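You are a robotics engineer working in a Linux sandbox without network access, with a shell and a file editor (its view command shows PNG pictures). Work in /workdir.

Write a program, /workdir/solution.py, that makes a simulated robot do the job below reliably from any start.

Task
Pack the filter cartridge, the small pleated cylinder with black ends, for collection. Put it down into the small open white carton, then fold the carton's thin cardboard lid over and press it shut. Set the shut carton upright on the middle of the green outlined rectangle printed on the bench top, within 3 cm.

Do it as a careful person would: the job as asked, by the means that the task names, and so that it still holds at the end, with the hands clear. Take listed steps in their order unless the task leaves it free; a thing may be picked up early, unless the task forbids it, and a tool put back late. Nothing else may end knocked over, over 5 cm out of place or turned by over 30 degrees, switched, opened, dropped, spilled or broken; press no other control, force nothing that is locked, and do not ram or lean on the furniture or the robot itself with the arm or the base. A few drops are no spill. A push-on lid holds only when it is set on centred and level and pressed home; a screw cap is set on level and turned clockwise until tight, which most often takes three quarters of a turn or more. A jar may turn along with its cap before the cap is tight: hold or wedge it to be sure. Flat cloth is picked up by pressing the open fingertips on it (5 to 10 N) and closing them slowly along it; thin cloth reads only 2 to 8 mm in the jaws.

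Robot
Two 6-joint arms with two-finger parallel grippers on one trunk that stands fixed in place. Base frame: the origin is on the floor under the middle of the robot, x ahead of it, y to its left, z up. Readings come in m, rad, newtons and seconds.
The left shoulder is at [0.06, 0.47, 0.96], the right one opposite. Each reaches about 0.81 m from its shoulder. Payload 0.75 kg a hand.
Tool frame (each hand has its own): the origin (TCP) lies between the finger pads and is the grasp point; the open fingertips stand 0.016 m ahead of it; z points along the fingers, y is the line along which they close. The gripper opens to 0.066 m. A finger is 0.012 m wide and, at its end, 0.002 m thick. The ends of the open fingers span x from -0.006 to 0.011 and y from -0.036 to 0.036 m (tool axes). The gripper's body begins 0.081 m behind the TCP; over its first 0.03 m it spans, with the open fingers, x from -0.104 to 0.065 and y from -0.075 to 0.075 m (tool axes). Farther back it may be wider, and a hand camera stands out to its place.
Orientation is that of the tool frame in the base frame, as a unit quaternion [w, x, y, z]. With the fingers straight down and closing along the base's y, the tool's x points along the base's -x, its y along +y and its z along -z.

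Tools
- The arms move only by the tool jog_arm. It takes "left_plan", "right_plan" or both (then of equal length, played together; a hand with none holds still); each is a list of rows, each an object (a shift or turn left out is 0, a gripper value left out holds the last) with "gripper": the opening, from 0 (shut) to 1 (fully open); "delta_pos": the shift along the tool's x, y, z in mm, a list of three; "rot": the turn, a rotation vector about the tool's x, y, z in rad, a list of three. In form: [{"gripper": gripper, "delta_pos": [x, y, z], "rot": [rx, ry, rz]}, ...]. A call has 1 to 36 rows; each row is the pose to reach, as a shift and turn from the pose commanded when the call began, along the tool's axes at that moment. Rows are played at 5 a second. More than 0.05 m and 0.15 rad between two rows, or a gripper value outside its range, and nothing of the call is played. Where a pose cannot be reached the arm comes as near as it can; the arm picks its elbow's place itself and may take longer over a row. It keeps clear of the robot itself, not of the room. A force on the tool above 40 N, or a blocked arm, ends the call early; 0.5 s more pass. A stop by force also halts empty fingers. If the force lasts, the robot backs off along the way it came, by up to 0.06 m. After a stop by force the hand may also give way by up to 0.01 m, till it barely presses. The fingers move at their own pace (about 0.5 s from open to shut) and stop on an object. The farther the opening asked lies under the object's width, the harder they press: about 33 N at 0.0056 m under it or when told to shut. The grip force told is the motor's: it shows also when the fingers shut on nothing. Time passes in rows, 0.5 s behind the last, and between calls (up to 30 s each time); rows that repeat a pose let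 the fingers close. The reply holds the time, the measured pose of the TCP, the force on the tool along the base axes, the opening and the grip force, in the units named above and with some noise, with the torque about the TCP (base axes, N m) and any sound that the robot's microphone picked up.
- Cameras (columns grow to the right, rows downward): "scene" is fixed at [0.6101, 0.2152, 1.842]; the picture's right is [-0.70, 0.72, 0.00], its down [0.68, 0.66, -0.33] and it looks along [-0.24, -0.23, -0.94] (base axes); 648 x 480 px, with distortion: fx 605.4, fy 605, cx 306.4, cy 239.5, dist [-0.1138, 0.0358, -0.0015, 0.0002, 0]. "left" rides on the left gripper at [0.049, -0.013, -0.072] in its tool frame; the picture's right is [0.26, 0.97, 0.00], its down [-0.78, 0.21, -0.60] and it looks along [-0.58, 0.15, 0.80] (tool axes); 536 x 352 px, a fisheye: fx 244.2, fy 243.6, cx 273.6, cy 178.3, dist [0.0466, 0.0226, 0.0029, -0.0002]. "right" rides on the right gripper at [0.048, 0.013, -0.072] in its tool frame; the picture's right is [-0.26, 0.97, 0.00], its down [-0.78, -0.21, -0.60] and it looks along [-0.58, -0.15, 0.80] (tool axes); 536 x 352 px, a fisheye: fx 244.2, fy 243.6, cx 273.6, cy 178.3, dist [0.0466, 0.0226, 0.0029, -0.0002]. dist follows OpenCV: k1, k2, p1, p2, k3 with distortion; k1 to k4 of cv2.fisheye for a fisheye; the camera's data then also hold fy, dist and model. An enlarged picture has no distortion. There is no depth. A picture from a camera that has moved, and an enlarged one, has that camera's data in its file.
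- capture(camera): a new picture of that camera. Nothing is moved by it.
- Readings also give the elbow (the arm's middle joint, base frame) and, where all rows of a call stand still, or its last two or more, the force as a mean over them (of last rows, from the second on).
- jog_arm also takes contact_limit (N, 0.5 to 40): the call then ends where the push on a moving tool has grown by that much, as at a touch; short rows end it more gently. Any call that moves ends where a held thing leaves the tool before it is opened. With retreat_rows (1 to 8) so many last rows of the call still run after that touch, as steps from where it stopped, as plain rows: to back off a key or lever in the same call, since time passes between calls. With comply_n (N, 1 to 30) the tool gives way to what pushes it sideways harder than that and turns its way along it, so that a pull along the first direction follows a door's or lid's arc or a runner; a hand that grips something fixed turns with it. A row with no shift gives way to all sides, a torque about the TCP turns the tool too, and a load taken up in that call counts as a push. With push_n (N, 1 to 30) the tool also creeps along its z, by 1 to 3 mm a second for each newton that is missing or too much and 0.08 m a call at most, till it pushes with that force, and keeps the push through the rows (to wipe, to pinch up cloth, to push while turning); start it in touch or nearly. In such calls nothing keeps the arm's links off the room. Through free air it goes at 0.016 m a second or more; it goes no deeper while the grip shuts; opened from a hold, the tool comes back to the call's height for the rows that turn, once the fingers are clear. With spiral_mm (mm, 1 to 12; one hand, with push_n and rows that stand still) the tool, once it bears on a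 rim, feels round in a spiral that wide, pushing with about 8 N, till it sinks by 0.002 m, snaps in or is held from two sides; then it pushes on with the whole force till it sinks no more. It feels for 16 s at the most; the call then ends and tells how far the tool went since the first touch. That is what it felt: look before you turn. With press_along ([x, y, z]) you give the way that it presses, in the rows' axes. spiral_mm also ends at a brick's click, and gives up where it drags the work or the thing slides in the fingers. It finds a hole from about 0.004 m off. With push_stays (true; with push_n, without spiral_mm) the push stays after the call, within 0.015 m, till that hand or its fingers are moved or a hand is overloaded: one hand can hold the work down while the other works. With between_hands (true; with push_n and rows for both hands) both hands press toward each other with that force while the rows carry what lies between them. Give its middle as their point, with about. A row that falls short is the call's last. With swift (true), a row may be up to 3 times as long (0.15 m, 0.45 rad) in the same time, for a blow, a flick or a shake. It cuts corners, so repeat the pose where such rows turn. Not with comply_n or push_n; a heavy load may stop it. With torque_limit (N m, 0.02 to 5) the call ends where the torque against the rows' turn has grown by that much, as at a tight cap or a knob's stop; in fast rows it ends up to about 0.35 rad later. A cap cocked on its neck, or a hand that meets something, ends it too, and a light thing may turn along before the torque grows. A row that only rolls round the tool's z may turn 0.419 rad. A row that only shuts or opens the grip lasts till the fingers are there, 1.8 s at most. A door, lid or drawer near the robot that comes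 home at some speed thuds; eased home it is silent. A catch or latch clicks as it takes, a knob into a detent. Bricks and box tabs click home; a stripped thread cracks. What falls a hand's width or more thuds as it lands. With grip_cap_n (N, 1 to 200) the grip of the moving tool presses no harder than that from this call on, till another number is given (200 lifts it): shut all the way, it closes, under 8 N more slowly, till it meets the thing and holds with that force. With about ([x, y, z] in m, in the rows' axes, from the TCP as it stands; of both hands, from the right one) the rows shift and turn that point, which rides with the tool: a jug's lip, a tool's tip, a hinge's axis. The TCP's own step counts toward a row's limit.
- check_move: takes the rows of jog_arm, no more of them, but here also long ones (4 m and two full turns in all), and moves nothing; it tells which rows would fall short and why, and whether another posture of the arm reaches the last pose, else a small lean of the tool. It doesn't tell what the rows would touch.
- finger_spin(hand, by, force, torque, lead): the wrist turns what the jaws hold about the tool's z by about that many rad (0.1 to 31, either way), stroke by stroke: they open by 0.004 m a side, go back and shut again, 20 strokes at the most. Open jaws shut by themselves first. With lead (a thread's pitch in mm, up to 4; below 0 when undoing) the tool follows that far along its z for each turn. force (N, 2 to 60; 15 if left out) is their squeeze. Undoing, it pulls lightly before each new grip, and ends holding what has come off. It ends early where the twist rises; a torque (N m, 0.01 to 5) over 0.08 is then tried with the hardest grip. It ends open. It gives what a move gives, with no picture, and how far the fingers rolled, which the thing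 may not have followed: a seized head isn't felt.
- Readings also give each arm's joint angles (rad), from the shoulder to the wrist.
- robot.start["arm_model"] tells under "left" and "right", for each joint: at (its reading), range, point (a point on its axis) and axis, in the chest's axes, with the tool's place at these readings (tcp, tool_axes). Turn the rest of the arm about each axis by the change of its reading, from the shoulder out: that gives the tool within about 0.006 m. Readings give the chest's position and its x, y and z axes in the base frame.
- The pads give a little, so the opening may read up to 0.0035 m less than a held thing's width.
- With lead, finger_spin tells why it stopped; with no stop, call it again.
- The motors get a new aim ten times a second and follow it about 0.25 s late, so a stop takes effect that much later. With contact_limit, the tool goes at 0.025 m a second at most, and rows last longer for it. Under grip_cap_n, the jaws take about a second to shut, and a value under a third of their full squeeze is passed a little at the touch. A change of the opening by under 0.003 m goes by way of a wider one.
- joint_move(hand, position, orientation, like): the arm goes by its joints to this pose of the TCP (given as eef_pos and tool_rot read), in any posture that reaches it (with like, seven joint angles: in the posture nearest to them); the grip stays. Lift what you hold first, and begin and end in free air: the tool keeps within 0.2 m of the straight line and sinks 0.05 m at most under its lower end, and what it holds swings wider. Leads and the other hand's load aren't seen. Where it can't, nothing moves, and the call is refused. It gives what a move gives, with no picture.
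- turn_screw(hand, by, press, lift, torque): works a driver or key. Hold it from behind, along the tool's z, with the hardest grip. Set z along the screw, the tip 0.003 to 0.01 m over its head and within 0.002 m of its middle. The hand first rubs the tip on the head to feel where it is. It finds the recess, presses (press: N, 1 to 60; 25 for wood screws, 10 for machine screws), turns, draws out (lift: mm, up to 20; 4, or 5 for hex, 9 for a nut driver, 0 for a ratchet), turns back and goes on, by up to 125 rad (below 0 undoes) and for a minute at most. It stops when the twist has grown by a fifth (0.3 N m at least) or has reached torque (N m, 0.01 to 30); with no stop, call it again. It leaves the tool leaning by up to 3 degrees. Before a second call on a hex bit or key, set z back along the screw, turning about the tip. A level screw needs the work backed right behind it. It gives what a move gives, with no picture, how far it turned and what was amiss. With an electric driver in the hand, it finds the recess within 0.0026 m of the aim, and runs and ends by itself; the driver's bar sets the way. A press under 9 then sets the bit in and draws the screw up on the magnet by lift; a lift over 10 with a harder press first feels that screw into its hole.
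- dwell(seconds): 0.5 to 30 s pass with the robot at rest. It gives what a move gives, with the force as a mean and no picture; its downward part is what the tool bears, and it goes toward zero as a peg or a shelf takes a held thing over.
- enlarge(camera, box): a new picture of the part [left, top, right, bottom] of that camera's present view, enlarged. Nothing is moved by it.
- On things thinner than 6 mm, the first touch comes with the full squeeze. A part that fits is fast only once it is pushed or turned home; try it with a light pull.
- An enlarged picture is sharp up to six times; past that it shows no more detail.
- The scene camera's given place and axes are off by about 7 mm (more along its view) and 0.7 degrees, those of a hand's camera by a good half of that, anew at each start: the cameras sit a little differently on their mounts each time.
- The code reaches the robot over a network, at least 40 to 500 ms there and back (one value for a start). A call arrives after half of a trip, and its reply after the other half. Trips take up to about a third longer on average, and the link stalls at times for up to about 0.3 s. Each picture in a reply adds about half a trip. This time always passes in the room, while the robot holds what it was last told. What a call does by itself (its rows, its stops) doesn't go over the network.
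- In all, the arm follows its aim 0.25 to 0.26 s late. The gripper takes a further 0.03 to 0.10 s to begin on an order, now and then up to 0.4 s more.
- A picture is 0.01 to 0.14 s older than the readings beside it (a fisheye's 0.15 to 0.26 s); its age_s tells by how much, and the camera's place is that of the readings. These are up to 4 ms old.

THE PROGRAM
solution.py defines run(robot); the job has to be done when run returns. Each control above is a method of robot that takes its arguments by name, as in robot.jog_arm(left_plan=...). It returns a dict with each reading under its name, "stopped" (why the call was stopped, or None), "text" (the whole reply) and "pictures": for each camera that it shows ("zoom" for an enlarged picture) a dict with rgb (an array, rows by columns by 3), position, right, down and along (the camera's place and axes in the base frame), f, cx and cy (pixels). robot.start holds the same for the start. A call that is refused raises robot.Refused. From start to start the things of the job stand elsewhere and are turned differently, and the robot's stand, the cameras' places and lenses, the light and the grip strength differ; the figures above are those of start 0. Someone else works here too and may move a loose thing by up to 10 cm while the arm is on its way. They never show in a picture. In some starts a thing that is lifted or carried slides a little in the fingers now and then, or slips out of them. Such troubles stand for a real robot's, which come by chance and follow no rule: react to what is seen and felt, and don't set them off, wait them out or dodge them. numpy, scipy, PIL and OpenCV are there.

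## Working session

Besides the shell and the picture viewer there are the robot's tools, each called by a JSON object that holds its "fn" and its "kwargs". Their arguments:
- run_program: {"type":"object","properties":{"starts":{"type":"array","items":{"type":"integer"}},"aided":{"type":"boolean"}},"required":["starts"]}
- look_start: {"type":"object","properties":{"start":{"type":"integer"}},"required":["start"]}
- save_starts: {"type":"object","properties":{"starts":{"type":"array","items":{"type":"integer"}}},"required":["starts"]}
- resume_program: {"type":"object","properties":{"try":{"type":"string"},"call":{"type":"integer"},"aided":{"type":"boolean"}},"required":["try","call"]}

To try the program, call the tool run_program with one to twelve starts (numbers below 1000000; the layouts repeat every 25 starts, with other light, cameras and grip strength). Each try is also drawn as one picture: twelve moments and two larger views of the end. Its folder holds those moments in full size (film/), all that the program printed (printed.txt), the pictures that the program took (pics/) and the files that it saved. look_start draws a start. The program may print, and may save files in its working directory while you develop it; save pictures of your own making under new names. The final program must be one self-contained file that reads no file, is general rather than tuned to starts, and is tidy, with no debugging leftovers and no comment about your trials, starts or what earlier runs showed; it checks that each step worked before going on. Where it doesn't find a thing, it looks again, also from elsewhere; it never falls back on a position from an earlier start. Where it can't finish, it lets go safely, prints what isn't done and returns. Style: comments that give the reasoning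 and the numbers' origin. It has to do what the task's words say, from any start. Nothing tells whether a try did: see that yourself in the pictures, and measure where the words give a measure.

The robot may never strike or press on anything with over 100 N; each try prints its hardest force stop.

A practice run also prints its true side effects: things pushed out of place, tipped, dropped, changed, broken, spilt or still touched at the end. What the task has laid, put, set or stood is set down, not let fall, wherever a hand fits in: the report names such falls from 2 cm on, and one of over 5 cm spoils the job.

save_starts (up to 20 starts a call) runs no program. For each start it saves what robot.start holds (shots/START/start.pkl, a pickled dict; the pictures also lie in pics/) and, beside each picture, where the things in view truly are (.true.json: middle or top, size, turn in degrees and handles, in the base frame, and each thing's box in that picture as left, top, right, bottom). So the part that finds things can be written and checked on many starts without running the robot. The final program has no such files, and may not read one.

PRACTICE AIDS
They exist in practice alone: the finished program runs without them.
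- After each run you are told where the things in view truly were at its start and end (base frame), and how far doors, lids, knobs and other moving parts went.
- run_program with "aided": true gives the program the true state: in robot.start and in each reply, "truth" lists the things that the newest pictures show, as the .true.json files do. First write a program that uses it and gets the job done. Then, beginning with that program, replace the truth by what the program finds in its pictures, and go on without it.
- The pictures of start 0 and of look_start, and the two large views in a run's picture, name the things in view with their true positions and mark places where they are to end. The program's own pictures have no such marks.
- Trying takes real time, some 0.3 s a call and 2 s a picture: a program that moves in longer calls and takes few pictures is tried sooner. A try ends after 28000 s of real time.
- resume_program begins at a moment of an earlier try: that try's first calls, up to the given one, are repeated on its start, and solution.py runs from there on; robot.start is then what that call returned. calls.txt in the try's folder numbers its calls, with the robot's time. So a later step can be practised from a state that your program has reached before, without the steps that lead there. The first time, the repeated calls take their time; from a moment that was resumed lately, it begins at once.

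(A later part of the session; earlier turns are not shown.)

```bash
cd /workdir; sed -n 900,1330p solution.py
```

```text
        self.trail = []                                 # the way it has come with a load
        self.clicked = self.parked = self.low = self.aimed = False
        self.note(robot.start)
        self.aim, self.command = self.q, self.reading

    def note(self, reply):
        angles = np.array(reply[f"{self.hand}_joint angles"])[[0, 1, 3, 4, 5, 6]] * MIRROR[self.hand]
        self.reading = pose(forward(self.hand, angles)[:3, :3], reply[f"{self.hand}_eef_pos"])
        self.q, self.opening = joints_for(self.hand, self.reading), reply[f"{self.hand}_opening"]
        self.clicked |= any(line.startswith("heard") and "click" in line for line in reply["text"].splitlines())
        if reply["stopped"]:
            self.aim, self.way = self.q, np.zeros(6)
            self.command = forward(self.hand, self.compensated())
            raise Retry(f"the {self.hand} arm was stopped: {reply['stopped']}")

    def to_world(self, T):
        return pose(self.twist @ T[:3, :3], T[:3, 3] + self.shift)

    def from_world(self, T):
        return pose(self.twist.T @ T[:3, :3], T[:3, 3] - self.shift)

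    @property
    def pose(self):
        return self.to_world(self.reading)

    @property
    def goal(self):
        return self.to_world(forward(self.hand, self.aim))

    def compensated(self):
        return self.aim - self.sag + self.FRICTION * self.way

    def play(self, commands, gripper=None, **options):
        """Send tool poses as rows, filled in to keep within a row's and a call's limits."""
        commands = between([self.command, *commands], 0.04, 0.13)
        for first in range(0, len(commands), 36):
            part = commands[first:first + 36]
            rows = [{"delta_pos": (1000 * step[:3, 3]).tolist(), "rot": vector_of(step[:3, :3]).tolist()}
                    for step in inverse(self.command) @ part]
            if gripper is not None:
                rows[-2]["gripper"] = gripper
            reply = self.robot.jog_arm(**{f"{self.hand}_plan": rows}, **options)
            self.command = part[-1]
            self.note(reply)

    def follow(self, angles):
        commands = []
        for q in angles:
            self.way, self.aim = np.clip(self.way + (q - self.aim) / 0.002, -1, 1), q
            commands.append(forward(self.hand, self.compensated()))
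        if self.trail:
            self.trail.extend(angles)
        self.play(commands)

    def go(self, *poses, step=0.015):
        """Through these poses in straight lines, by this step every 0.2 s."""
        angles = joints_for(self.hand, between([forward(self.hand, self.aim), *map(self.from_world, poses)],
                                               step, 0.1))
        if np.abs(np.diff([self.aim, *angles], axis=0)).max() > 1.5:
            raise Retry(f"the {self.hand} wrist would have to flip on the way")
        self.follow(angles)

    def settle(self, tolerance=0.002):
        """In free air: work off what is left between aim and reading."""
        for _ in range(3):
            if gap(self.pose, self.goal)[0] < tolerance:
                return
            error, before = self.aim - self.q, self.compensated()
            off = np.abs(error) > np.array([1.2, 1.5, 2, 5, 4, 8]) / 1000
            short = off & (error * self.way > 0)
            # A joint that fell short is asked for more; one that overshot is eased back.
            self.sag = self.sag - 0.6 * error * short
            self.way = np.where(off, np.sign(error) * np.where(short, 1, 0.8), self.way)
            self.play([forward(self.hand, before + part * (self.compensated() - before)) for part in (0.5, 0.8, 1)])

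    def grip(self, opening, force=25):
        """The jaws' jolt would let the joints creep on, so the command first stops leading them."""
        self.way = np.zeros(6)
        self.play([forward(self.hand, self.compensated())] * 3, min(1.0, opening / MAX_OPENING), grip_cap_n=force)

    def swing(self, q):
        """A long move by the joints, high above the bench."""
        before = self.aim, self.way, self.sag
        self.aim, self.way, self.sag = q, np.sign(q - self.q), self.SAG
        angles = self.compensated()
        T = forward(self.hand, angles)
        x, y, z, w = Rotation.from_matrix(T[:3, :3]).as_quat()
        try:
            reply = self.robot.joint_move(hand=self.hand, position=T[:3, 3].tolist(), orientation=[w, x, y, z],
                                          like=np.insert(angles * MIRROR[self.hand], 2, 0).tolist())
        except self.robot.Refused as refusal:
            self.aim, self.way, self.sag = before
            raise Retry(f"the {self.hand} arm cannot swing there: {refusal}") from refusal
        self.command = T
        self.note(reply)

    def come_to(self, T):
        """From the parking place to a pose over the bench, by way of one well above it."""
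        q = joints_for(self.hand, self.from_world(T))
        self.parked = False
        self.swing(raised(q))
        self.low = True
        self.follow(np.linspace(raised(q), q, 7)[1:])

    def overlook(self, place):
        """Bring the camera over a place on the bench, with the TCP 0.2 up: well above all that stands there."""
        axes = tool_axes(bearing(place[:2] - SHOULDER[self.hand][:2]), rad(5))
        self.park()
        self.come_to(drawn_in(self.hand, pose(axes, [*place[:2], BENCH_Z] - axes @ [-0.05, 0, 0.2])))

    def rise(self):
        if self.low:
            self.follow(np.linspace(self.aim, raised(self.aim), 7)[1:])
            self.low = False

    def holding(self):
        """Whether the jaws stand at the thing's width, less what the pads give."""
        return max(self.hold.width - 0.0055, 0.0008) < self.opening < self.hold.width + 0.0025

    def let_go(self):
        """Open and back out.  A load that is still aloft first goes back to where it came from."""
        trail, self.trail = np.array(self.trail), []
        if len(trail):
            self.note(self.robot.dwell(seconds=1.0))
            if self.holding():
                self.follow(trail[np.abs(trail - self.q).sum(axis=1).argmin()::-1])
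        self.grip(self.hold.opening)
        hold, self.hold = self.hold, None
        self.go(hold.clear_of(self.goal), step=0.008)

    def park(self):
        """Wait, empty and open, straight ahead of the shoulder and out of the view."""
        if self.hold is not None:
            self.let_go()
        self.rise()
        if not self.parked:
            self.swing(joints_for(self.hand, pose(tool_axes(0, 0), SHOULDER[self.hand] + [0.24, 0, 0.2])))
            self.parked, self.aimed, self.twist, self.shift = True, False, np.eye(3), np.zeros(3)
        if self.opening < MAX_OPENING - 0.002:
            self.grip(MAX_OPENING)

    def convex_parts(self):
        """What the fingers hide from the camera.  Their backs are bevelled, so they look thinner than they are."""
        seen = np.minimum(FINGER, [1, 1, 1, 0.021])
        return [apply(self.pose, finger_corners(side, self.opening, sections))
                for side in (-1, 1) for sections in (seen[2:], seen[1:3])]

    def view(self):
        """A picture from the hand's camera, once the arm is at rest."""
        self.note(self.robot.dwell(seconds=0.5))
        if self.lens_match < 0.6 and self.opening > MAX_OPENING - 0.002:
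            self.find_lens()
        return View(self.robot, self.hand, self.pose @ self.lens @ inverse(self.reading)).ignore(self.convex_parts())

    def find_lens(self):
        """The camera sits some millimetres off its given place; the fingertips tell how."""
        picture = View(self.robot, self.hand).whole
        guesses = search(picture, fingers_outline, self.reading, (0.013,) * 3, [0 * UP], count=6, step=0.0012)
        score, fingers = best_fit(picture, fingers_outline, guesses, 0.003, rad(0.3))
        if score > max(self.lens_match, 0.48):
            self.lens, self.lens_match = inverse(fingers) @ self.reading, score

    def aim_at(self, thing, span, view=None):
        """Find a thing within span of its place with the hand's camera, and so the hand itself."""
        picture = (view or self.view()).close_up(thing.points, span)
        turns = turns_about_z(thing.turns if span > 0.015 else [0])
        # The bench's height is known, but until a first look has shown the hand's tilt, that
        # moves the thing up or down by up to a tenth of its level distance.  Later looks are
        # from close by, where the thing tells little about the tilt, so the first one holds.
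        level = np.linalg.norm((thing.pose[:3, 3] - picture.eye)[:2])
        height, tilt = (0.01, 1) if self.aimed else (0.01 + 0.1 * level, 3)
        leeway = ((span / 2, span / 2, height / 2), rad([tilt, tilt, 3 if span > 0.015 else 2]))
        guesses = search(picture, thing.outline, thing.pose, (span, span, height), turns, 16, min(span / 10, 0.003))
        score, found = best_fit(picture, thing.outline, guesses, *leeway, thing.pose)
        true = thing.pose @ inverse(found) @ self.pose
        distance, angle = gap(true, self.reading)
        # The readings are off by 0.03 m and 6 degrees at most; beyond that the thing has moved.
        if score < thing.least_match or distance > max(span, 0.04) or angle > rad(9):
            raise Retry(f"the {self.hand} hand does not find the {thing.name} where it was")
        self.twist, self.shift = true[:3, :3] @ self.reading[:3, :3].T, true[:3, 3] - self.reading[:3, 3]
        self.aimed = True


# -------------------------------------------------------------------- planning
THINGS_HEIGHT = 0.055           # taken for all that is on the bench map: the trays are 0.05
MARGIN = 0.012                  # kept from other things wherever it can be
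GRAZE = 0.0014                  # kept from the thing itself: about what the open jaws leave beside the lid's hinge
LOW, HIGH = 0.016, 0.076        # carrying heights: just off the bench, and over a carton's rim
YAWS = rad(np.arange(0, 360, 15))
NO_POINTS = np.empty((0, 3))


class Hold:
    """One way for a hand to take a thing: the tool's pose and the way in and out."""

    def __init__(self, hand, heading, tilt, tips, opening, width, back=0.0, up=0.03, cost=0.0):
        self.hand, self.opening, self.width, self.back, self.up, self.cost = hand, opening, width, back, up, cost
        self.pose = tips_at(tool_axes(heading, tilt), tips)
        self.near = self.clear_of(self.pose)
        # The first look is taken from farther off and steeply enough to see the thing's top.
        axes = tool_axes(heading, np.clip(tilt, -rad(35), rad(35)))
        self.look = drawn_in(hand, tips_at(axes, [*tips[:2], BENCH_Z + 0.03] - 0.125 * axes[:, 2]))

    def clear_of(self, T):
        """The pose from which the fingers go in to T, and to which they come out."""
        return shifted(T, self.up * UP - self.back * unit(T[:3, 2] * [1, 1, 0]))

    def adjoins(self, other):
        return self.hand == other.hand and gap(self.pose, other.pose)[0] < 0.04

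    def resembles(self, other):
        distance, angle = gap(self.pose, other.pose)
        return self.hand == other.hand and distance < 0.02 and angle < 0.45


def clamps(hand, T):
    """Across the carton's width from one end, flat enough to pass under the open lid.

    The steeper kind, which has to sit lower and nearer the end, serves where the wrist would be straight."""
    return [Hold(hand, bearing(T[:3, 0]) + turn, rad(tilt), apply(T, [-x * np.cos(turn), 0, z]),
                 MAX_OPENING, 2 * BOX_Y, back=0.057 - x, up=0.006, cost=cost)
            for tilt, x, z, cost in ((58, 0.024, 0.03, 0.4), (48, 0.026, 0.019, 0.9)) for turn in (0, np.pi)]


def carton_holds(hand, carton):
    T, yaw = carton.pose, bearing(carton.pose[:3, 0])
    holds = clamps(hand, T)
    for turn in (0, np.pi):
        for tilt in rad([-45, -30, -15, 0, 15, 30, 45]):
            if carton.lid < 30:
                holds.append(Hold(hand, yaw + turn, tilt, apply(T, [0, 0, 0.034]), MAX_OPENING, 2 * BOX_Y, up=0.04))
                continue
            # The open carton is pinched by its front wall or an end wall, 0.017 below the rim.
            walls = [(0, x, -BOX_Y + WALL / 2) for x in (0, -0.012, 0.012, -0.026, 0.026)]
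            walls += [(np.pi / 2, end * (BOX_X - WALL / 2), y) for end in (-1, 1) for y in (0, -0.008, 0.008)]
            holds += [Hold(hand, yaw + turn + along, tilt, apply(T, [x, y, 0.044]), 0.024, WALL, up=0.032,
                           cost=4 * np.hypot(x, y) + 0.15 * abs(tilt)) for along, x, y in walls]
    return holds


def cartridge_holds(hand, cartridge):
    T = cartridge.pose
    if cartridge.standing:
        # By its top third, so that the fingers' thin ends are all that enters the carton.
        return [Hold(hand, heading, tilt, T[:3, 3] + CART_HALF * UP + tool_axes(heading, tilt) @ [-0.003, 0, TIP],
                     MAX_OPENING, 2 * CART_R, up=0.036, cost=0.2 * abs(tilt))
                for heading in YAWS for tilt in rad([-45, -30, -15, -8, 0, 10, 20, 30, 45])]
    # Taken aslant, a lying cartridge can be turned upright by tilting the other way.
    return [Hold(hand, heading, tilt, T[:3, 3] + 0.008 * tool_axes(heading, tilt)[:, 2],
                 MAX_OPENING, 2 * CART_R, up=0.04)
            for heading in (bearing(T[:3, 2]), bearing(-T[:3, 2]))
            for tilt in rad([-55, -45, -35, -15, 0, 15, 35, 45, 55])]


def standing_on(spots):
    return np.array([pose(rot_z(yaw), spot + CART_HALF * UP) for spot in spots for yaw in YAWS]).reshape(-1, 4, 4)


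def in_tool_frames(poses, points):
    return (points - poses[:, None, :3, 3]) @ poses[:, :3, :3]


def from_frames(poses, points):
    return points @ np.swapaxes(poses[:, :3, :3], 1, 2) + poses[:, None, :3, 3]


def room_from(points, poses, opening):
    """The least distance between these points and a hand at any of these poses."""
    return distance_to_hand(in_tool_frames(np.array(poses), points), opening).min(initial=1.0)


def room_over(bench, points):
    return np.maximum(points[..., 2] - BENCH_Z - THINGS_HEIGHT, bench.at(bench.to_things, points) - 0.003).min()


def hand_room(bench, others, poses, opening):
    """The room that a hand has at these poses: from the map, from other points, from the bench."""
    points = from_frames(np.array(poses), hand_points(opening))
    if points[..., 2].min() < BENCH_Z + 0.005:
        return -1.0
    return min(room_over(bench, points), room_from(others, poses, opening))


def load_room(bench, others, poses, thing):
    """The same for a carried thing at these poses of its own."""
    return min(room_over(bench, from_frames(poses, box_points(*thing.body, 0.03))),
               thing.distance(in_tool_frames(poses, others)).min(initial=1.0))


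def unbroken(hand, poses):
    """Whether the arm can run through these closely spaced poses."""
    return np.isfinite(strain(hand, poses)).all() and np.abs(np.diff(joints_for(hand, poses), axis=0)).max() < 0.9


def in_sight(hold, others):
    """Whether the hand's camera will see past these points to where the fingertips are to go."""
    lines = np.linspace([apply(T, CAMERA) for T in (hold.look, hold.near)], apply(hold.pose, TIP * UP), 20)
    return np.linalg.norm(lines.reshape(-1, 1, 3) - others, axis=2).min(initial=1.0) > 0.015


def usable(holds, bench, own, others):
    """The holds that the arms can aim and reach without touching anything, with strain added to their cost."""
    kept = []
    for hold in holds:
        effort = strain(hold.hand, np.array([hold.pose, hold.near])).max()
        if np.isinf(effort) or not in_sight(hold, others):
            continue
        approach = between([hold.look, hold.look, hold.near], 0.03, 0.2)
        entry = between([hold.near, hold.near, hold.pose], 0.012, 0.2)
        if not unbroken(hold.hand, approach) or room_from(own, entry, hold.opening) < GRAZE:
            continue
        # Before the first look the hand may be 0.02 m off, so it needs more room there.
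        room = min(hand_room(bench, others, entry, hold.opening),
                   hand_room(bench, np.vstack([own, others]), approach[:1], MAX_OPENING) - 0.012,
                   hand_room(bench, others, approach, hold.opening))
        if room > 0.002 and room_from(own, approach, hold.opening) > GRAZE:
            hold.cost += effort + max(0, 1 - room / (1.5 * MARGIN))
            kept.append(hold)
    return kept


def detours(a, b, around):
    """Level ways from a to b as two waypoints each: straight, then round a thing, the shortest first."""
    yield (a + b) / 2, (a + b) / 2
    yield b, b
    if around is not None:
        inner, outer = (around * [1, 1, 0] + ring(radius, a[2], 12) for radius in (0.11, 0.15))
        for ways in (zip(inner, inner), [(outer[(i + k) % 12], inner[i]) for i in range(12) for k in (-2, 2)]):
            yield from sorted(ways, key=lambda way: np.linalg.norm(np.diff([a, *way, b], axis=0), axis=1).sum())[:8]


def routes(start, goal, heights, around):
    """Ways to carry a thing from one pose to another, as closely spaced poses of the thing.

    It is lifted to the first height and rises to the second at the last waypoint.  On the
    way it is turned about the vertical, either way round, and about its own y to stand it up."""
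    turn = wrap(bearing(goal[:3, 1]) - bearing(start[:3, 1]))
    tip = vector_of(start[:3, :3].T @ rot_z(-turn) @ goal[:3, :3])
    a, b = start[:3, 3], goal[:3, 3]
    low, high = np.outer(heights, UP)
    for first, last in detours(a, b, around):
        places = np.array([a + low, first + low, last + low, last + high, b + high])
        turned = np.array([0, 0, 0, 0, 1] if first is b else [0, 0.5, 0.75, 0.75, 1])
        for spin in (turn, turn - np.copysign(2 * np.pi, turn)):
            marks = np.cumsum([0, *np.maximum(np.linalg.norm(np.diff(places, axis=0), axis=1) / 0.02,
                                              np.diff(turned) * (abs(spin) + np.linalg.norm(tip)) / 0.2) + 1e-6])
            at = np.union1d(marks, np.arange(0, marks[-1]))
            chain = np.array([np.interp(at, marks, column) for column in (*places.T, turned)]).T
            yield np.array([pose(rot_z(part * spin) @ start[:3, :3] @ rot_of(part * tip), place)
                            for *place, part in chain])


def plan_carry(bench, thing, holds, goals, costs, other, height, into=False):
    """The cheapest (hold, route, goal) that takes a thing to one of these goals, or None.

    With into, the goals lie within the other thing, which is the carton."""
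    if not holds or not len(goals):
        return None
    others = NO_POINTS if other is None else other.points
    around = None if other is None else other.pose[:3, 3]
    heights = (height, HIGH if into else height)
    grips = [inverse(thing.pose) @ hold.pose for hold in holds]
    lifted = goals + pose(np.eye(3), max(heights[1], 0.035) * UP) - np.eye(4)
    table = []
    for hold, grip in zip(holds, grips):
        roll = np.abs(joints_for(hold.hand, goals @ grip) - joints_for(hold.hand, hold.pose))[:, 3:].sum(axis=1)
        table.append(costs + hold.cost + 0.08 * roll
                     + np.maximum(strain(hold.hand, goals @ grip), strain(hold.hand, lifted @ grip)))
    table, pairs = np.array(table), []
    for h, g in zip(*np.unravel_index(np.argsort(table, axis=None), table.shape)):
        if np.isinf(table[h, g]) or len(pairs) == 400:
            break
        hold, end = holds[h], goals[g] @ grips[h]
        leaving = [end, shifted(end, 0.06 * UP) if into else hold.clear_of(end)]
        if hand_room(bench, others, leaving, RELEASE if into else hold.opening) > (0.003 if into else MARGIN):
            pairs.append((hold, grips[h], goals[g]))
    # The best pairs are much alike, so a spread of the later ones is tried too.
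    for hold, grip, goal in pairs[:12] + pairs[12::1 + len(pairs) // 25]:
        # A thing that stands close to another may leave with no more room than it has.
        start = shifted(thing.pose, height * UP)[None]
        least = min(MARGIN, load_room(bench, others, start, thing), hand_room(bench, others, start @ grip, hold.width))
        for route in routes(thing.pose, goal, heights, around):
            if (load_room(bench, others, route, thing) > least - 0.001 and unbroken(hold.hand, route @ grip)
                    and hand_room(bench, others, route @ grip, hold.width) > least - 0.001):
                return hold, route, goal
    return None


# ------------------------------------------------------ where the carton should stand
RELEASE = 0.041                 # opening that frees the cartridge and still fits in the carton
FOLD_STYLES = ((-112, 45), (-125, 45), (-100, 45), (-112, 55), (-125, 55))


def fold_pose(style, lid, off=0.0):
    """The shut left fingers on the lid's outside, 0.05 from the hinge, in the carton frame.

    Wide open, the lid's edge rides on the fingers' flank, so the tips keep farther off."""
    off += np.interp(lid, [0, 50, 90, 130, 150], [0.003, 0.004, 0.005, 0.012, 0.015])
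    return tips_at(tool_axes(*rad(style)), apply(lid_frame(lid), [0.003, -0.05, off]))


def fold_path(style, lid):
    """Poses in the carton frame: to look from, 0.03 short of the lid, and along its arc."""
    lid = max(lid, 45)
    short = shifted(fold_pose(style, lid), 0.03 * lid_frame(min(lid, 90))[:3, 2])
    arc = [fold_pose(style, angle) for angle in np.linspace(lid, 0, 1 + int(lid / 6))]
    return np.array([shifted(short, -0.06 * short[:3, 2]), short, *arc])


def plan_fold(bench, carton, clamp):
    """The left hand's best path for shutting the carton in this clamp, as (cost, path)."""
    holder = apply(clamp.pose, hand_points(clamp.width))
    options = [(np.inf, None)]
    for rank, style in enumerate(FOLD_STYLES):
        path = carton.pose @ fold_path(style, carton.lid)
        if unbroken("left", path) and hand_room(bench, holder, path, 0) > MARGIN:
            options.append((clamp.cost + strain("left", path).max() + 0.1 * rank, path))
    return min(options, key=lambda option: option[0])


def fold_costs(bench, poses, lid):
    """How well each of these carton poses would suit the folding."""
    clamp = clamps("right", np.eye(4))[0]
    right = np.max([strain("right", poses @ T) for T in (clamp.pose, clamp.near)], axis=0)
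    # A carton that is drawn by one wall may land 8 degrees askew, which should still do.
    right += np.max([strain("right", poses @ pose(rot_z(turn), 0) @ clamp.near) for turn in rad([-8, 8])],
                    axis=0).clip(max=1.5) / 2
    left = np.min([np.max([strain("left", poses @ T) for T in fold_path(style, lid)[[0, 1, 5, -1]]], axis=0)
                   for style in FOLD_STYLES[:2]], axis=0)
    # The right hand's camera hangs low behind the clamped end.
    behind = bench.at(bench.to_things, from_frames(poses, np.array([[-0.09, 0, 0], [-0.15, 0, 0]]))).min(axis=1)
```

```bash
cd /workdir; sed -n 1330,1802p solution.py
```

```text
    behind = bench.at(bench.to_things, from_frames(poses, np.array([[-0.09, 0, 0], [-0.15, 0, 0]]))).min(axis=1)
    return np.where(behind > 0.05, right + left, np.inf)


def remoteness(poses, T):
    """Distance and turn in one figure: 1 for each 0.1 m and for each radian."""
    turn = np.arccos(np.clip(poses[:, :3, 1] @ T[:3, 1], -1, 1))
    return np.linalg.norm(poses[:, :3, 3] - T[:3, 3], axis=1) / 0.1 + turn


def onward_costs(poses, goals, costs, carton):
    """For the carton at each of these poses, the cost of the best goal that one more carry reaches."""
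    def effort(hold, places):
        return np.max([strain(hold.hand, places @ (inverse(carton.pose) @ T))
                       for T in (hold.pose, hold.near, shifted(hold.pose, 0.035 * UP))], axis=0)

    onward = np.full(len(poses), np.inf)
    for hold in carton_holds("left", carton) + carton_holds("right", carton):
        if room_from(carton.points, between([hold.near, hold.near, hold.pose], 0.012, 0.2), hold.opening) > GRAZE:
            ends = hold.cost + costs + effort(hold, goals)
            if np.isfinite(ends.min()):
                # The less the joints have to turn, the likelier it is that this carry can be made.
                grip = inverse(carton.pose) @ hold.pose
                turns = joints_for(hold.hand, poses @ grip) - joints_for(hold.hand, goals[ends.argmin()] @ grip)
                onward = np.minimum(onward, ends.min() + 2 * effort(hold, poses) + 0.3 * np.sum(turns ** 2, axis=1))
    return onward


def pack_costs(poses, lid, cartridge, holds):
    """The same for putting the cartridge in, with one of these holds on it."""
    inside = Carton(np.eye(4), lid).points
    costs, cheapest = np.full(len(poses), np.inf), {}
    for hold in sorted(holds, key=lambda hold: -hold.cost):
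        cheapest[hold.hand, round(hold.pose[2, 0], 2)] = hold
    for hold in cheapest.values():
        grip = pose(rot_z(-bearing(hold.pose[:3, 1])), 0) @ shifted(hold.pose, -cartridge.pose[:3, 3])
        for yaw in YAWS:
            put = pose(rot_z(yaw), (FLOOR + CART_HALF) * UP) @ grip
            if room_from(inside, [put, shifted(put, 0.06 * UP)], RELEASE) > 0.004:
                effort = strain(hold.hand, poses @ shifted(put, HIGH * UP))
                # Over 0.5 the arm is within 0.012 m of a limit, and the carton may land that far off.
                costs = np.minimum(costs, hold.cost + effort + (effort > 0.5))
    # The way in is long if the lid stands between.
    costs += 1.5 * np.maximum(np.sum(unit(cartridge.pose[:3, 3] - poses[:, :3, 3]) * poses[:, :3, 1], axis=1) - 0.3, 0)
    # Carton and lid must leave the hand room to fetch the cartridge.
    apart = np.linalg.norm(from_frames(poses, np.array([[0, 0, 0], [0, 0.04, 0]]))[..., :2]
                           - cartridge.pose[:2, 3], axis=2).min(axis=1)
    return np.where(apart > 0.11, costs + 10 * np.maximum(0.14 - apart, 0), np.inf)


# --------------------------------------------------------------------- the job
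ROUNDS = 24                     # four steps and a last look, with ample room for detours and mishaps


class Job:
    def __init__(self, robot):
        self.robot = robot
        self.arms = {hand: Arm(robot, hand) for hand in HANDS}
        self.mark = self.bench = self.carton = self.cartridge = None
        self.expected = {"carton": None, "cartridge": None}     # where to look first
        self.likely_lid = LID_OPEN
        self.packed = self.shut = self.delivered = False
        self.correction = np.eye(4)             # of the scene camera's given place
        self.tried, self.unsuited = [], []      # holds used and carton poses given up so far
        self.failed = []                        # holds used since the last step that worked
        self.missed = []                        # where a hand found nothing
        self.bold = False                       # set when there was no plan of the gentlest kind

    # ---- looking
    def views(self, scene):
        """The scene camera's view and then, for what that does not show, the hands' from above."""
        yield scene
        places = [("left", (0.38, 0.3)), ("left", (0.42, 0.08)), ("right", (0.42, -0.08)), ("right", (0.42, -0.28))]
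        if self.carton is not None:
            behind = self.carton.pose[:2, 3] + 0.05 * unit(self.carton.pose[:2, 3] - scene.whole.eye[:2])
            places.insert(0, ("left" if behind[1] > 0 else "right", behind))
        for hand, place in places:
            arm = self.arms[hand]
            arm.overlook(np.array(place))
            if self.carton is not None and np.linalg.norm(self.carton.pose[:2, 3] - place) < 0.1:
                with suppress(Retry):
                    arm.aim_at(self.carton, 0.03)
            yield arm.view()
            arm.park()

    def park(self):
        for arm in self.arms.values():
            arm.park()

    def take_bearings(self):
        """Find the rectangle.  The scene camera may be 0.03 off, more than the arms' reach can
        spare; as the print cannot move, a hand's look at it tells that error."""
        scene, arm = View(self.robot, "scene"), self.arms["right"]
        for view in self.views(scene):
            seen = find_mark(view.whole)
            if seen is not None:
                mark = Mark(carton_at(seen[:2, 3], bearing(seen[:3, 0])))
                self.park()
                with suppress(Retry):
                    arm.overlook(seen[:2, 3])
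                    arm.aim_at(mark, 0.06)
                self.mark = shifted(mark.pose, -arm.shift * [1, 1, 0])
                if view is scene:
                    self.correction = pose(np.eye(3), (self.mark - seen)[:3, 3])
                self.park()
                return

    def survey(self):
        """With the hands out of the way, find the things afresh.  Tells whether all was found."""
        self.park()
        if self.mark is None:
            self.take_bearings()
        if self.mark is None:
            print("The rectangle is not to be seen.")
            return False
        scene = View(self.robot, "scene", self.correction)
        self.carton = self.cartridge = None
        for view in self.views(scene):
            doubt = partial(self.doubt, self.missed if view is scene else [])
            if self.carton is None:
                self.note_carton(find_carton(view, self.expected["carton"], self.likely_lid, doubt))
            if self.carton is not None:
                self.note_cartridge(view, doubt)
            if self.cartridge is not None:
                break
        else:
            print(f"The {'carton' if self.carton is None else 'cartridge'} is not to be seen.")
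            self.missed = []
            return False
        self.park()
        self.bench = Bench(scene.whole, self.mark, [self.carton, self.cartridge])
        self.expected = {"carton": self.carton.pose, "cartridge": self.cartridge.pose}
        self.likely_lid = self.carton.lid
        self.delivered = self.shut and self.off_centre() < 0.02
        return True

    def doubt(self, missed, T):
        """Nothing stands beyond the bench's edge, and a find counts for less each time a hand has missed it."""
        beyond = from_edge(T[:3, 3], self.mark) < -0.03
        return beyond + 0.08 * sum(gap(T, other)[0] < 0.015 for other in missed)

    def note_carton(self, carton):
        before = self.expected["carton"]
        if carton is not None and carton.lid <= 30 and before is not None:
            # From above, a nearly shut carton looks the same either way round.
            flip = np.pi * (carton.pose[:3, 0] @ before[:3, 0] < 0)
            carton = Carton(carton.pose @ pose(rot_z(flip), 0), 0 if self.shut else carton.lid)
        self.shut = self.shut and (carton is None or carton.lid == 0)
        self.carton = carton

    def note_cartridge(self, view, doubt):
        carton = self.carton
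        if self.packed and carton.lid < 75:         # the lid hides what was seen to be in there
            self.cartridge = Cartridge(standing_at(carton.pose[:2, 3], BENCH_Z + FLOOR))
            return
        places = [lambda: find_cartridge(view, carton, self.expected["cartridge"], doubt),
                  lambda: find_inside(view, carton)]
        for find in places[::-1] if self.packed else places:
            self.cartridge = find()
            if self.cartridge is not None:
                self.packed = carton.contains(self.cartridge.pose[:3, 3])
                return

    def off_centre(self):
        return np.linalg.norm(self.carton.pose[:2, 3] - self.mark[:2, 3])

    # ---- handling
    def usable(self, holds, own, others):
        """A hold that comes up again has failed before, so it costs more each time."""
        holds = usable(holds, self.bench, own, others)
        for hold in holds:
            hold.cost += 0.7 * sum(map(hold.resembles, self.tried))
        return holds

    def plan(self, thing, holds, goals, costs, other, into=False):
        """Things travel just off the bench, where a slip does no harm, unless there is no such way."""
        # Where a hand has just failed twice, something else has to change first.
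        holds = [hold for hold in holds if self.bold or sum(map(hold.adjoins, self.failed)) < 2]
        low = LOW if thing is self.carton or thing.standing else 2 * LOW
        plan = plan_carry(self.bench, thing, holds, goals, costs, other, low, into)
        if plan is None and self.bold:
            plan = plan_carry(self.bench, thing, holds, goals, costs, other, HIGH, into)
        return plan

    def take(self, hold, thing):
        """Aim, go in and grip.  Gives the arm and its pose in the thing's frame."""
        arm = self.arms[hold.hand]
        self.tried.append(hold)
        self.failed.append(hold)
        arm.come_to(hold.look)
        self.missed.append(thing.pose)
        arm.aim_at(thing, 0.03)
        self.missed = []
        if hold.opening < MAX_OPENING:
            arm.grip(hold.opening)
        # Half of the play that the fingers have on each side of the thing.
        tolerance = min((hold.opening - hold.width) / 4, 0.004)
        for span in (0.018, 0.01, 0.01):
            arm.go(hold.near)
            arm.settle(tolerance)
            arm.aim_at(thing, span)
            error = apply(inverse(hold.near), arm.pose[:3, 3])
            if abs(error[1]) < tolerance and np.linalg.norm(error) < 0.006:
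                break
        arm.hold = hold
        arm.go(hold.pose, step=0.006)
        if gap(arm.pose, hold.pose)[0] > 0.011:
            raise Retry(f"the fingers met something on the way to the {thing.name}")
        arm.settle(0.004)
        arm.grip(0, 15 if hold.width == 2 * BOX_Y else 25)      # gently on the hollow carton
        if not arm.holding():
            raise Retry(f"the fingers did not close on the {thing.name}")
        arm.trail = [arm.aim]
        return arm, inverse(thing.pose) @ arm.pose

    def set_down(self, arm, grip, route, goal):
        """Carry along the route and lower a little past the bench, which the soft arm gives."""
        arm.go(*route @ grip)
        arm.settle(0.004)
        arm.go(shifted(goal @ grip, -0.004 * UP), step=0.005)
        arm.trail = []

    def move(self, thing, plan):
        """Carry out a plan, if there is one."""
        if plan is None:
            return False
        hold, route, goal = plan
        print(f"Moving the {thing.name} with the {hold.hand} hand.")
        arm, grip = self.take(hold, thing)
        self.expected[thing.name] = goal
        self.set_down(arm, grip, route, goal)
        return True

    # ---- step 1: bring carton and cartridge within easy reach
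    def carton_places(self):
        """Poses for the carton: clear of the bench's things, of the rectangle's middle and of where it is."""
        spots = self.bench.spots(0.078)
        spots = spots[np.linalg.norm(spots - self.mark[:3, 3], axis=1) > 0.08]
        poses = np.array([carton_at(spot, yaw) for spot in spots for yaw in YAWS]).reshape(-1, 4, 4)
        avoided = [self.carton.pose] + ([] if self.bold else self.unsuited)
        return poses[np.min([remoteness(poses, T) for T in avoided], axis=0) > 0.5]

    def move_carton(self, poses, costs, stages=None):
        """To the cheapest pose in reach; failing that, to a stage from which one or two more carries get there."""
        carton, loose = self.carton, None if self.packed else self.cartridge
        # Only for want of any other hold may the inner finger nudge the packed cartridge aside.
        own = np.vstack([carton.points, self.cartridge.points]) if self.packed and not self.bold else carton.points
        holds = self.usable([hold for hand in HANDS for hold in carton_holds(hand, carton)], own,
                            NO_POINTS if loose is None else loose.points)
        for carries in range(1 if stages is None else 3):
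            if carries:
                poses, costs = stages, onward_costs(stages, poses, costs, carton)
            fair = np.isfinite(costs)
            if loose is not None:
                fair &= np.linalg.norm(poses[:, :2, 3] - loose.pose[:2, 3], axis=1) > 0.1
            poses, costs = poses[fair], costs[fair]
            if not len(poses):
                break
            plan = self.plan(carton, holds, poses, costs + 0.08 * remoteness(poses, carton.pose), loose)
            if self.move(carton, plan):
                self.unsuited.append(carton.pose)
                return True
        return False

    def cartridge_holds(self, others):
        holds = [hold for hand in HANDS for hold in cartridge_holds(hand, self.cartridge)]
        return self.usable(holds, NO_POINTS, others)

    def cartridge_places(self, apart):
        """Spots for the cartridge at least this far from the carton."""
        spots = self.bench.spots(0.06)
        return spots[np.linalg.norm(spots - self.carton.pose[:3, 3], axis=1) > apart]

    def handiness(self, spots, hand):
        """As a cost: an arm works best 0.4 m from its shoulder, and the left has more bench to itself."""
        return (8 * np.abs(np.linalg.norm(spots - SHOULDER[hand], axis=1) - 0.4) + 2 * (hand == "right")
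                + 2 * np.linalg.norm(spots - self.cartridge.pose[:3, 3], axis=1))

    def move_cartridge(self):
        """Stand it on a handier spot; if it lies awkwardly, first turn it where it lies."""
        cartridge, holds = self.cartridge, self.cartridge_holds(self.carton.points)
        spots = self.cartridge_places(0.15)
        if cartridge.standing:
            spots = spots[np.linalg.norm(spots - cartridge.pose[:3, 3], axis=1) > 0.06]
        goals = standing_on(spots)
        plan = self.plan(cartridge, holds, goals, self.handiness(goals[:, :3, 3], "left"), self.carton)
        for hand in HANDS:
            if plan is None and not cartridge.standing and len(spots):
                goals = np.array([lying_at(spot, bearing(SHOULDER[hand] - spot) + turn)
                                  for spot in spots for turn in rad([-60, 60])])
                costs = self.handiness(goals[:, :3, 3], hand)
                better = (costs < costs.min() + 1) & (remoteness(goals, cartridge.pose) > 0.5)
                plan = self.plan(cartridge, holds, goals[better], costs[better], self.carton)
        if plan is not None:
            self.unsuited = []
        return self.move(cartridge, plan)

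    # ---- step 2: pack
    def pack(self):
        """Put the cartridge in, or make the one move that this needs first."""
        bench, carton, cartridge = self.bench, self.carton, self.cartridge
        if not cartridge.standing and self.move_cartridge():
            return True
        plan, poses = None, self.carton_places()
        packing, folding = np.full(len(poses), np.inf), fold_costs(bench, poses, carton.lid)
        if cartridge.standing:
            goals = np.array([carton.pose @ pose(rot_z(yaw), (FLOOR + CART_HALF) * UP) for yaw in YAWS])
            plan = self.plan(cartridge, self.cartridge_holds(carton.points), goals, 0, carton, into=True)
            # Once the carton has been moved twice, moving it again is unlikely to help.
            weary = len(self.unsuited) >= 2
            if plan is not None and (weary or all(map(self.plan_fold, self.carton_give_or_take()))):
                return self.insert(*plan)
            if weary and self.move_cartridge():
                return True
            packing = pack_costs(poses, carton.lid, cartridge, self.cartridge_holds(NO_POINTS))
        # The carton is best moved while empty, to where it can be both filled and shut.
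        if self.move_carton(poses, packing + folding):
            return True
        if plan is not None:
            return self.insert(*plan)
        return (self.move_carton(poses, packing + np.minimum(folding, 3), poses)
                or self.move_cartridge() or self.move_carton(poses, folding, poses))

    def insert(self, hold, route, goal):
        print(f"Putting the cartridge in with the {hold.hand} hand.")
        arm, grip = self.take(hold, self.cartridge)
        hold.opening, hold.up = RELEASE, 0.06
        arm.go(*route @ grip)
        for span in (0.024, 0.01):
            arm.settle()
            view = arm.view()
            held = self.in_hand(arm, view, grip)
            view.ignore([Cartridge(arm.pose @ held).points])
            try:
                arm.aim_at(self.carton, span, view)
            except Retry:
                self.set_aside(arm, grip)
                raise
            # Centre the cartridge as it now sits in the fingers, and find how low it hangs.
            end = goal @ grip
            sits = Cartridge(end @ held)
            end = shifted(end, [*(goal - sits.pose)[:2, 3], BENCH_Z + FLOOR - sits.points[:, 2].min()])
            arm.go(shifted(end, (BOX_H - FLOOR + 0.012) * UP), step=0.008)
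        arm.go(shifted(end, -0.002 * UP), step=0.006)
        if arm.pose[2, 3] > end[2, 3] + 0.012:
            raise Retry("the cartridge did not go down into the carton")
        arm.trail, self.packed, self.unsuited = [], True, []
        # Fingers that bear on both end walls would lift the carton, so they feel for
        # the walls and come out halfway between these and the cartridge.
        arm.grip(RELEASE + 0.005, 10)
        hold.opening = (arm.opening + hold.width) / 2
        arm.let_go()
        arm.grip(RELEASE + 0.012)
        if arm.opening < RELEASE + 0.009:
            arm.go(end, step=0.006)
            arm.hold, hold.opening = hold, hold.width + 0.001
            raise Retry("the carton came up with the fingers")
        return True

    def set_aside(self, arm, grip):
        """The carton may now be 0.1 m off in any direction: stand the cartridge beyond that."""
        goals = standing_on(self.cartridge_places(0.2))
        tools = goals @ grip
        costs = strain(arm.hand, tools) + 0.1 * np.abs(joints_for(arm.hand, tools) - arm.aim).sum(axis=1)
        for i in np.argsort(costs)[:np.isfinite(costs).sum()]:
            if hand_room(self.bench, NO_POINTS, tools[[i]], MAX_OPENING) > MARGIN:
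                above = shifted(goals[i], 2 * LOW * UP)
                arm.rise()
                arm.come_to(above @ grip)
                self.expected["cartridge"] = goals[i]
                self.set_down(arm, grip, above[None], goals[i])
                return

    @staticmethod
    def in_hand(arm, view, grip):
        """The cartridge's pose in the tool frame: it may have slid since it was gripped."""
        guess = Cartridge(arm.pose @ inverse(grip))
        picture = view.close_up(guess.points, 0.015)
        swings = [angle * arm.pose[:3, 1] for angle in rad([-24, -12, 0, 12, 24])]
        guesses = search(picture, cartridge_outline, guess.pose, (0.009, 0.009, 0.012), swings, step=0.0015)
        score, found = best_fit(picture, cartridge_outline, guesses, 0.005, rad(8), guess.pose)
        return inverse(arm.pose) @ (found if score > 0.35 else guess.pose)

    # ---- step 3: shut
    def carton_give_or_take(self):
        """The carton as the next look may find it: a few millimetres off."""
        return [Carton(shifted(self.carton.pose, shift), self.carton.lid) for shift in ring(0.003, 0, 4)]

    def plan_fold(self, carton):
        """The right hand's clamp and the left hand's path, if the carton's place suits both."""
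        for clamp in self.usable(clamps("right", carton.pose)[:1], carton.points, NO_POINTS):
            cost, path = plan_fold(self.bench, carton, clamp)
            if cost < (9 if self.bold else 1.8) and self.off_centre() > 0.05:
                return clamp, path
        return None

    def close(self):
        """Shut the lid, or first move the carton to where that can be done."""
        plan = self.plan_fold(self.carton)
        if plan is None:
            poses = self.carton_places()
            return self.move_carton(poses, fold_costs(self.bench, poses, self.carton.lid), poses)
        print("Folding the lid over.")
        (hold, path), left = plan, self.arms["left"]
        right, grip = self.take(hold, self.carton)
        left.come_to(drawn_in("left", path[0]))
        left.aim_at(self.carton, 0.036)
        left.grip(0)
        left.go(path[1])
        left.settle()
        left.clicked, self.likely_lid = False, 0
        left.go(*path[2:], step=0.008)
        # The arm gives about 2 mm for each newton, so these depths press with some 6 and 14 N.
        for depth in (0.012, 0.028):
            left.go(shifted(path[-1], -depth * UP), step=0.004)
            left.go(shifted(path[-1], 0.035 * UP), step=0.01)
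            flat = self.lid_seen_by(right) == 0
            if flat and left.clicked:
                break
        if not flat:
            raise Retry("the lid is not down")
        self.shut, self.carton = True, Carton(self.carton.pose, 0)
        left.park()
        plan = self.plan(self.carton, [hold], self.on_mark(), 0, None)
        if plan is not None:
            print("Setting the carton on the rectangle.")
            self.expected["carton"] = plan[2]
            self.set_down(right, grip, *plan[1:])
        return True

    def lid_seen_by(self, arm):
        """How far the folded lid stands ajar.  The clamping hand's camera faces the carton's end,
        where even a small gap shows."""
        picture = arm.view().close_up(self.carton.points, 0.01)
        body = carton_outline(None)
        guesses = search(picture, body, self.carton.pose, (0.006,) * 3, [0 * UP], count=3, step=0.001)
        leeway = (0.003, rad(2))
        seen = best_fit(picture, body, guesses, *leeway)[1]
        return fit_lid(picture, [seen], range(0, 46, 5), None, leeway).lid

    # ---- step 4: deliver
    def on_mark(self):
        return np.array([carton_at(self.mark[:2, 3], yaw) for yaw in YAWS])

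    def deliver(self):
        return self.move_carton(self.on_mark(), np.zeros(len(YAWS)), self.carton_places())

    def still_to_do(self):
        steps = (("the cartridge is not in the carton", self.packed), ("the lid is not shut", self.shut),
                 ("the carton is not on the middle of the rectangle", self.delivered))
        return [words for words, done in steps if not done]


def run(robot):
    job, idle = Job(robot), 0       # idle: rounds in a row that found nothing to do
    for _ in range(ROUNDS):
        try:
            seen = job.survey()
            if seen and job.delivered:
                print(f"Done: the shut carton stands {1000 * job.off_centre():.0f} mm from the rectangle's middle.")
                return
            step = job.deliver if job.shut else job.close if job.packed else job.pack
            idle = 0 if seen and step() else idle + 1
            job.bold = seen and idle > 0
            job.failed = []
        except (Retry, robot.Refused) as trouble:
            print(f"Looking again: {trouble}.")
        if idle == 3:
            break
    for arm in job.arms.values():
        with suppress(Retry, robot.Refused):
            arm.park()
    print("Not finished: " + "; ".join(job.still_to_do()) + ".")
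```

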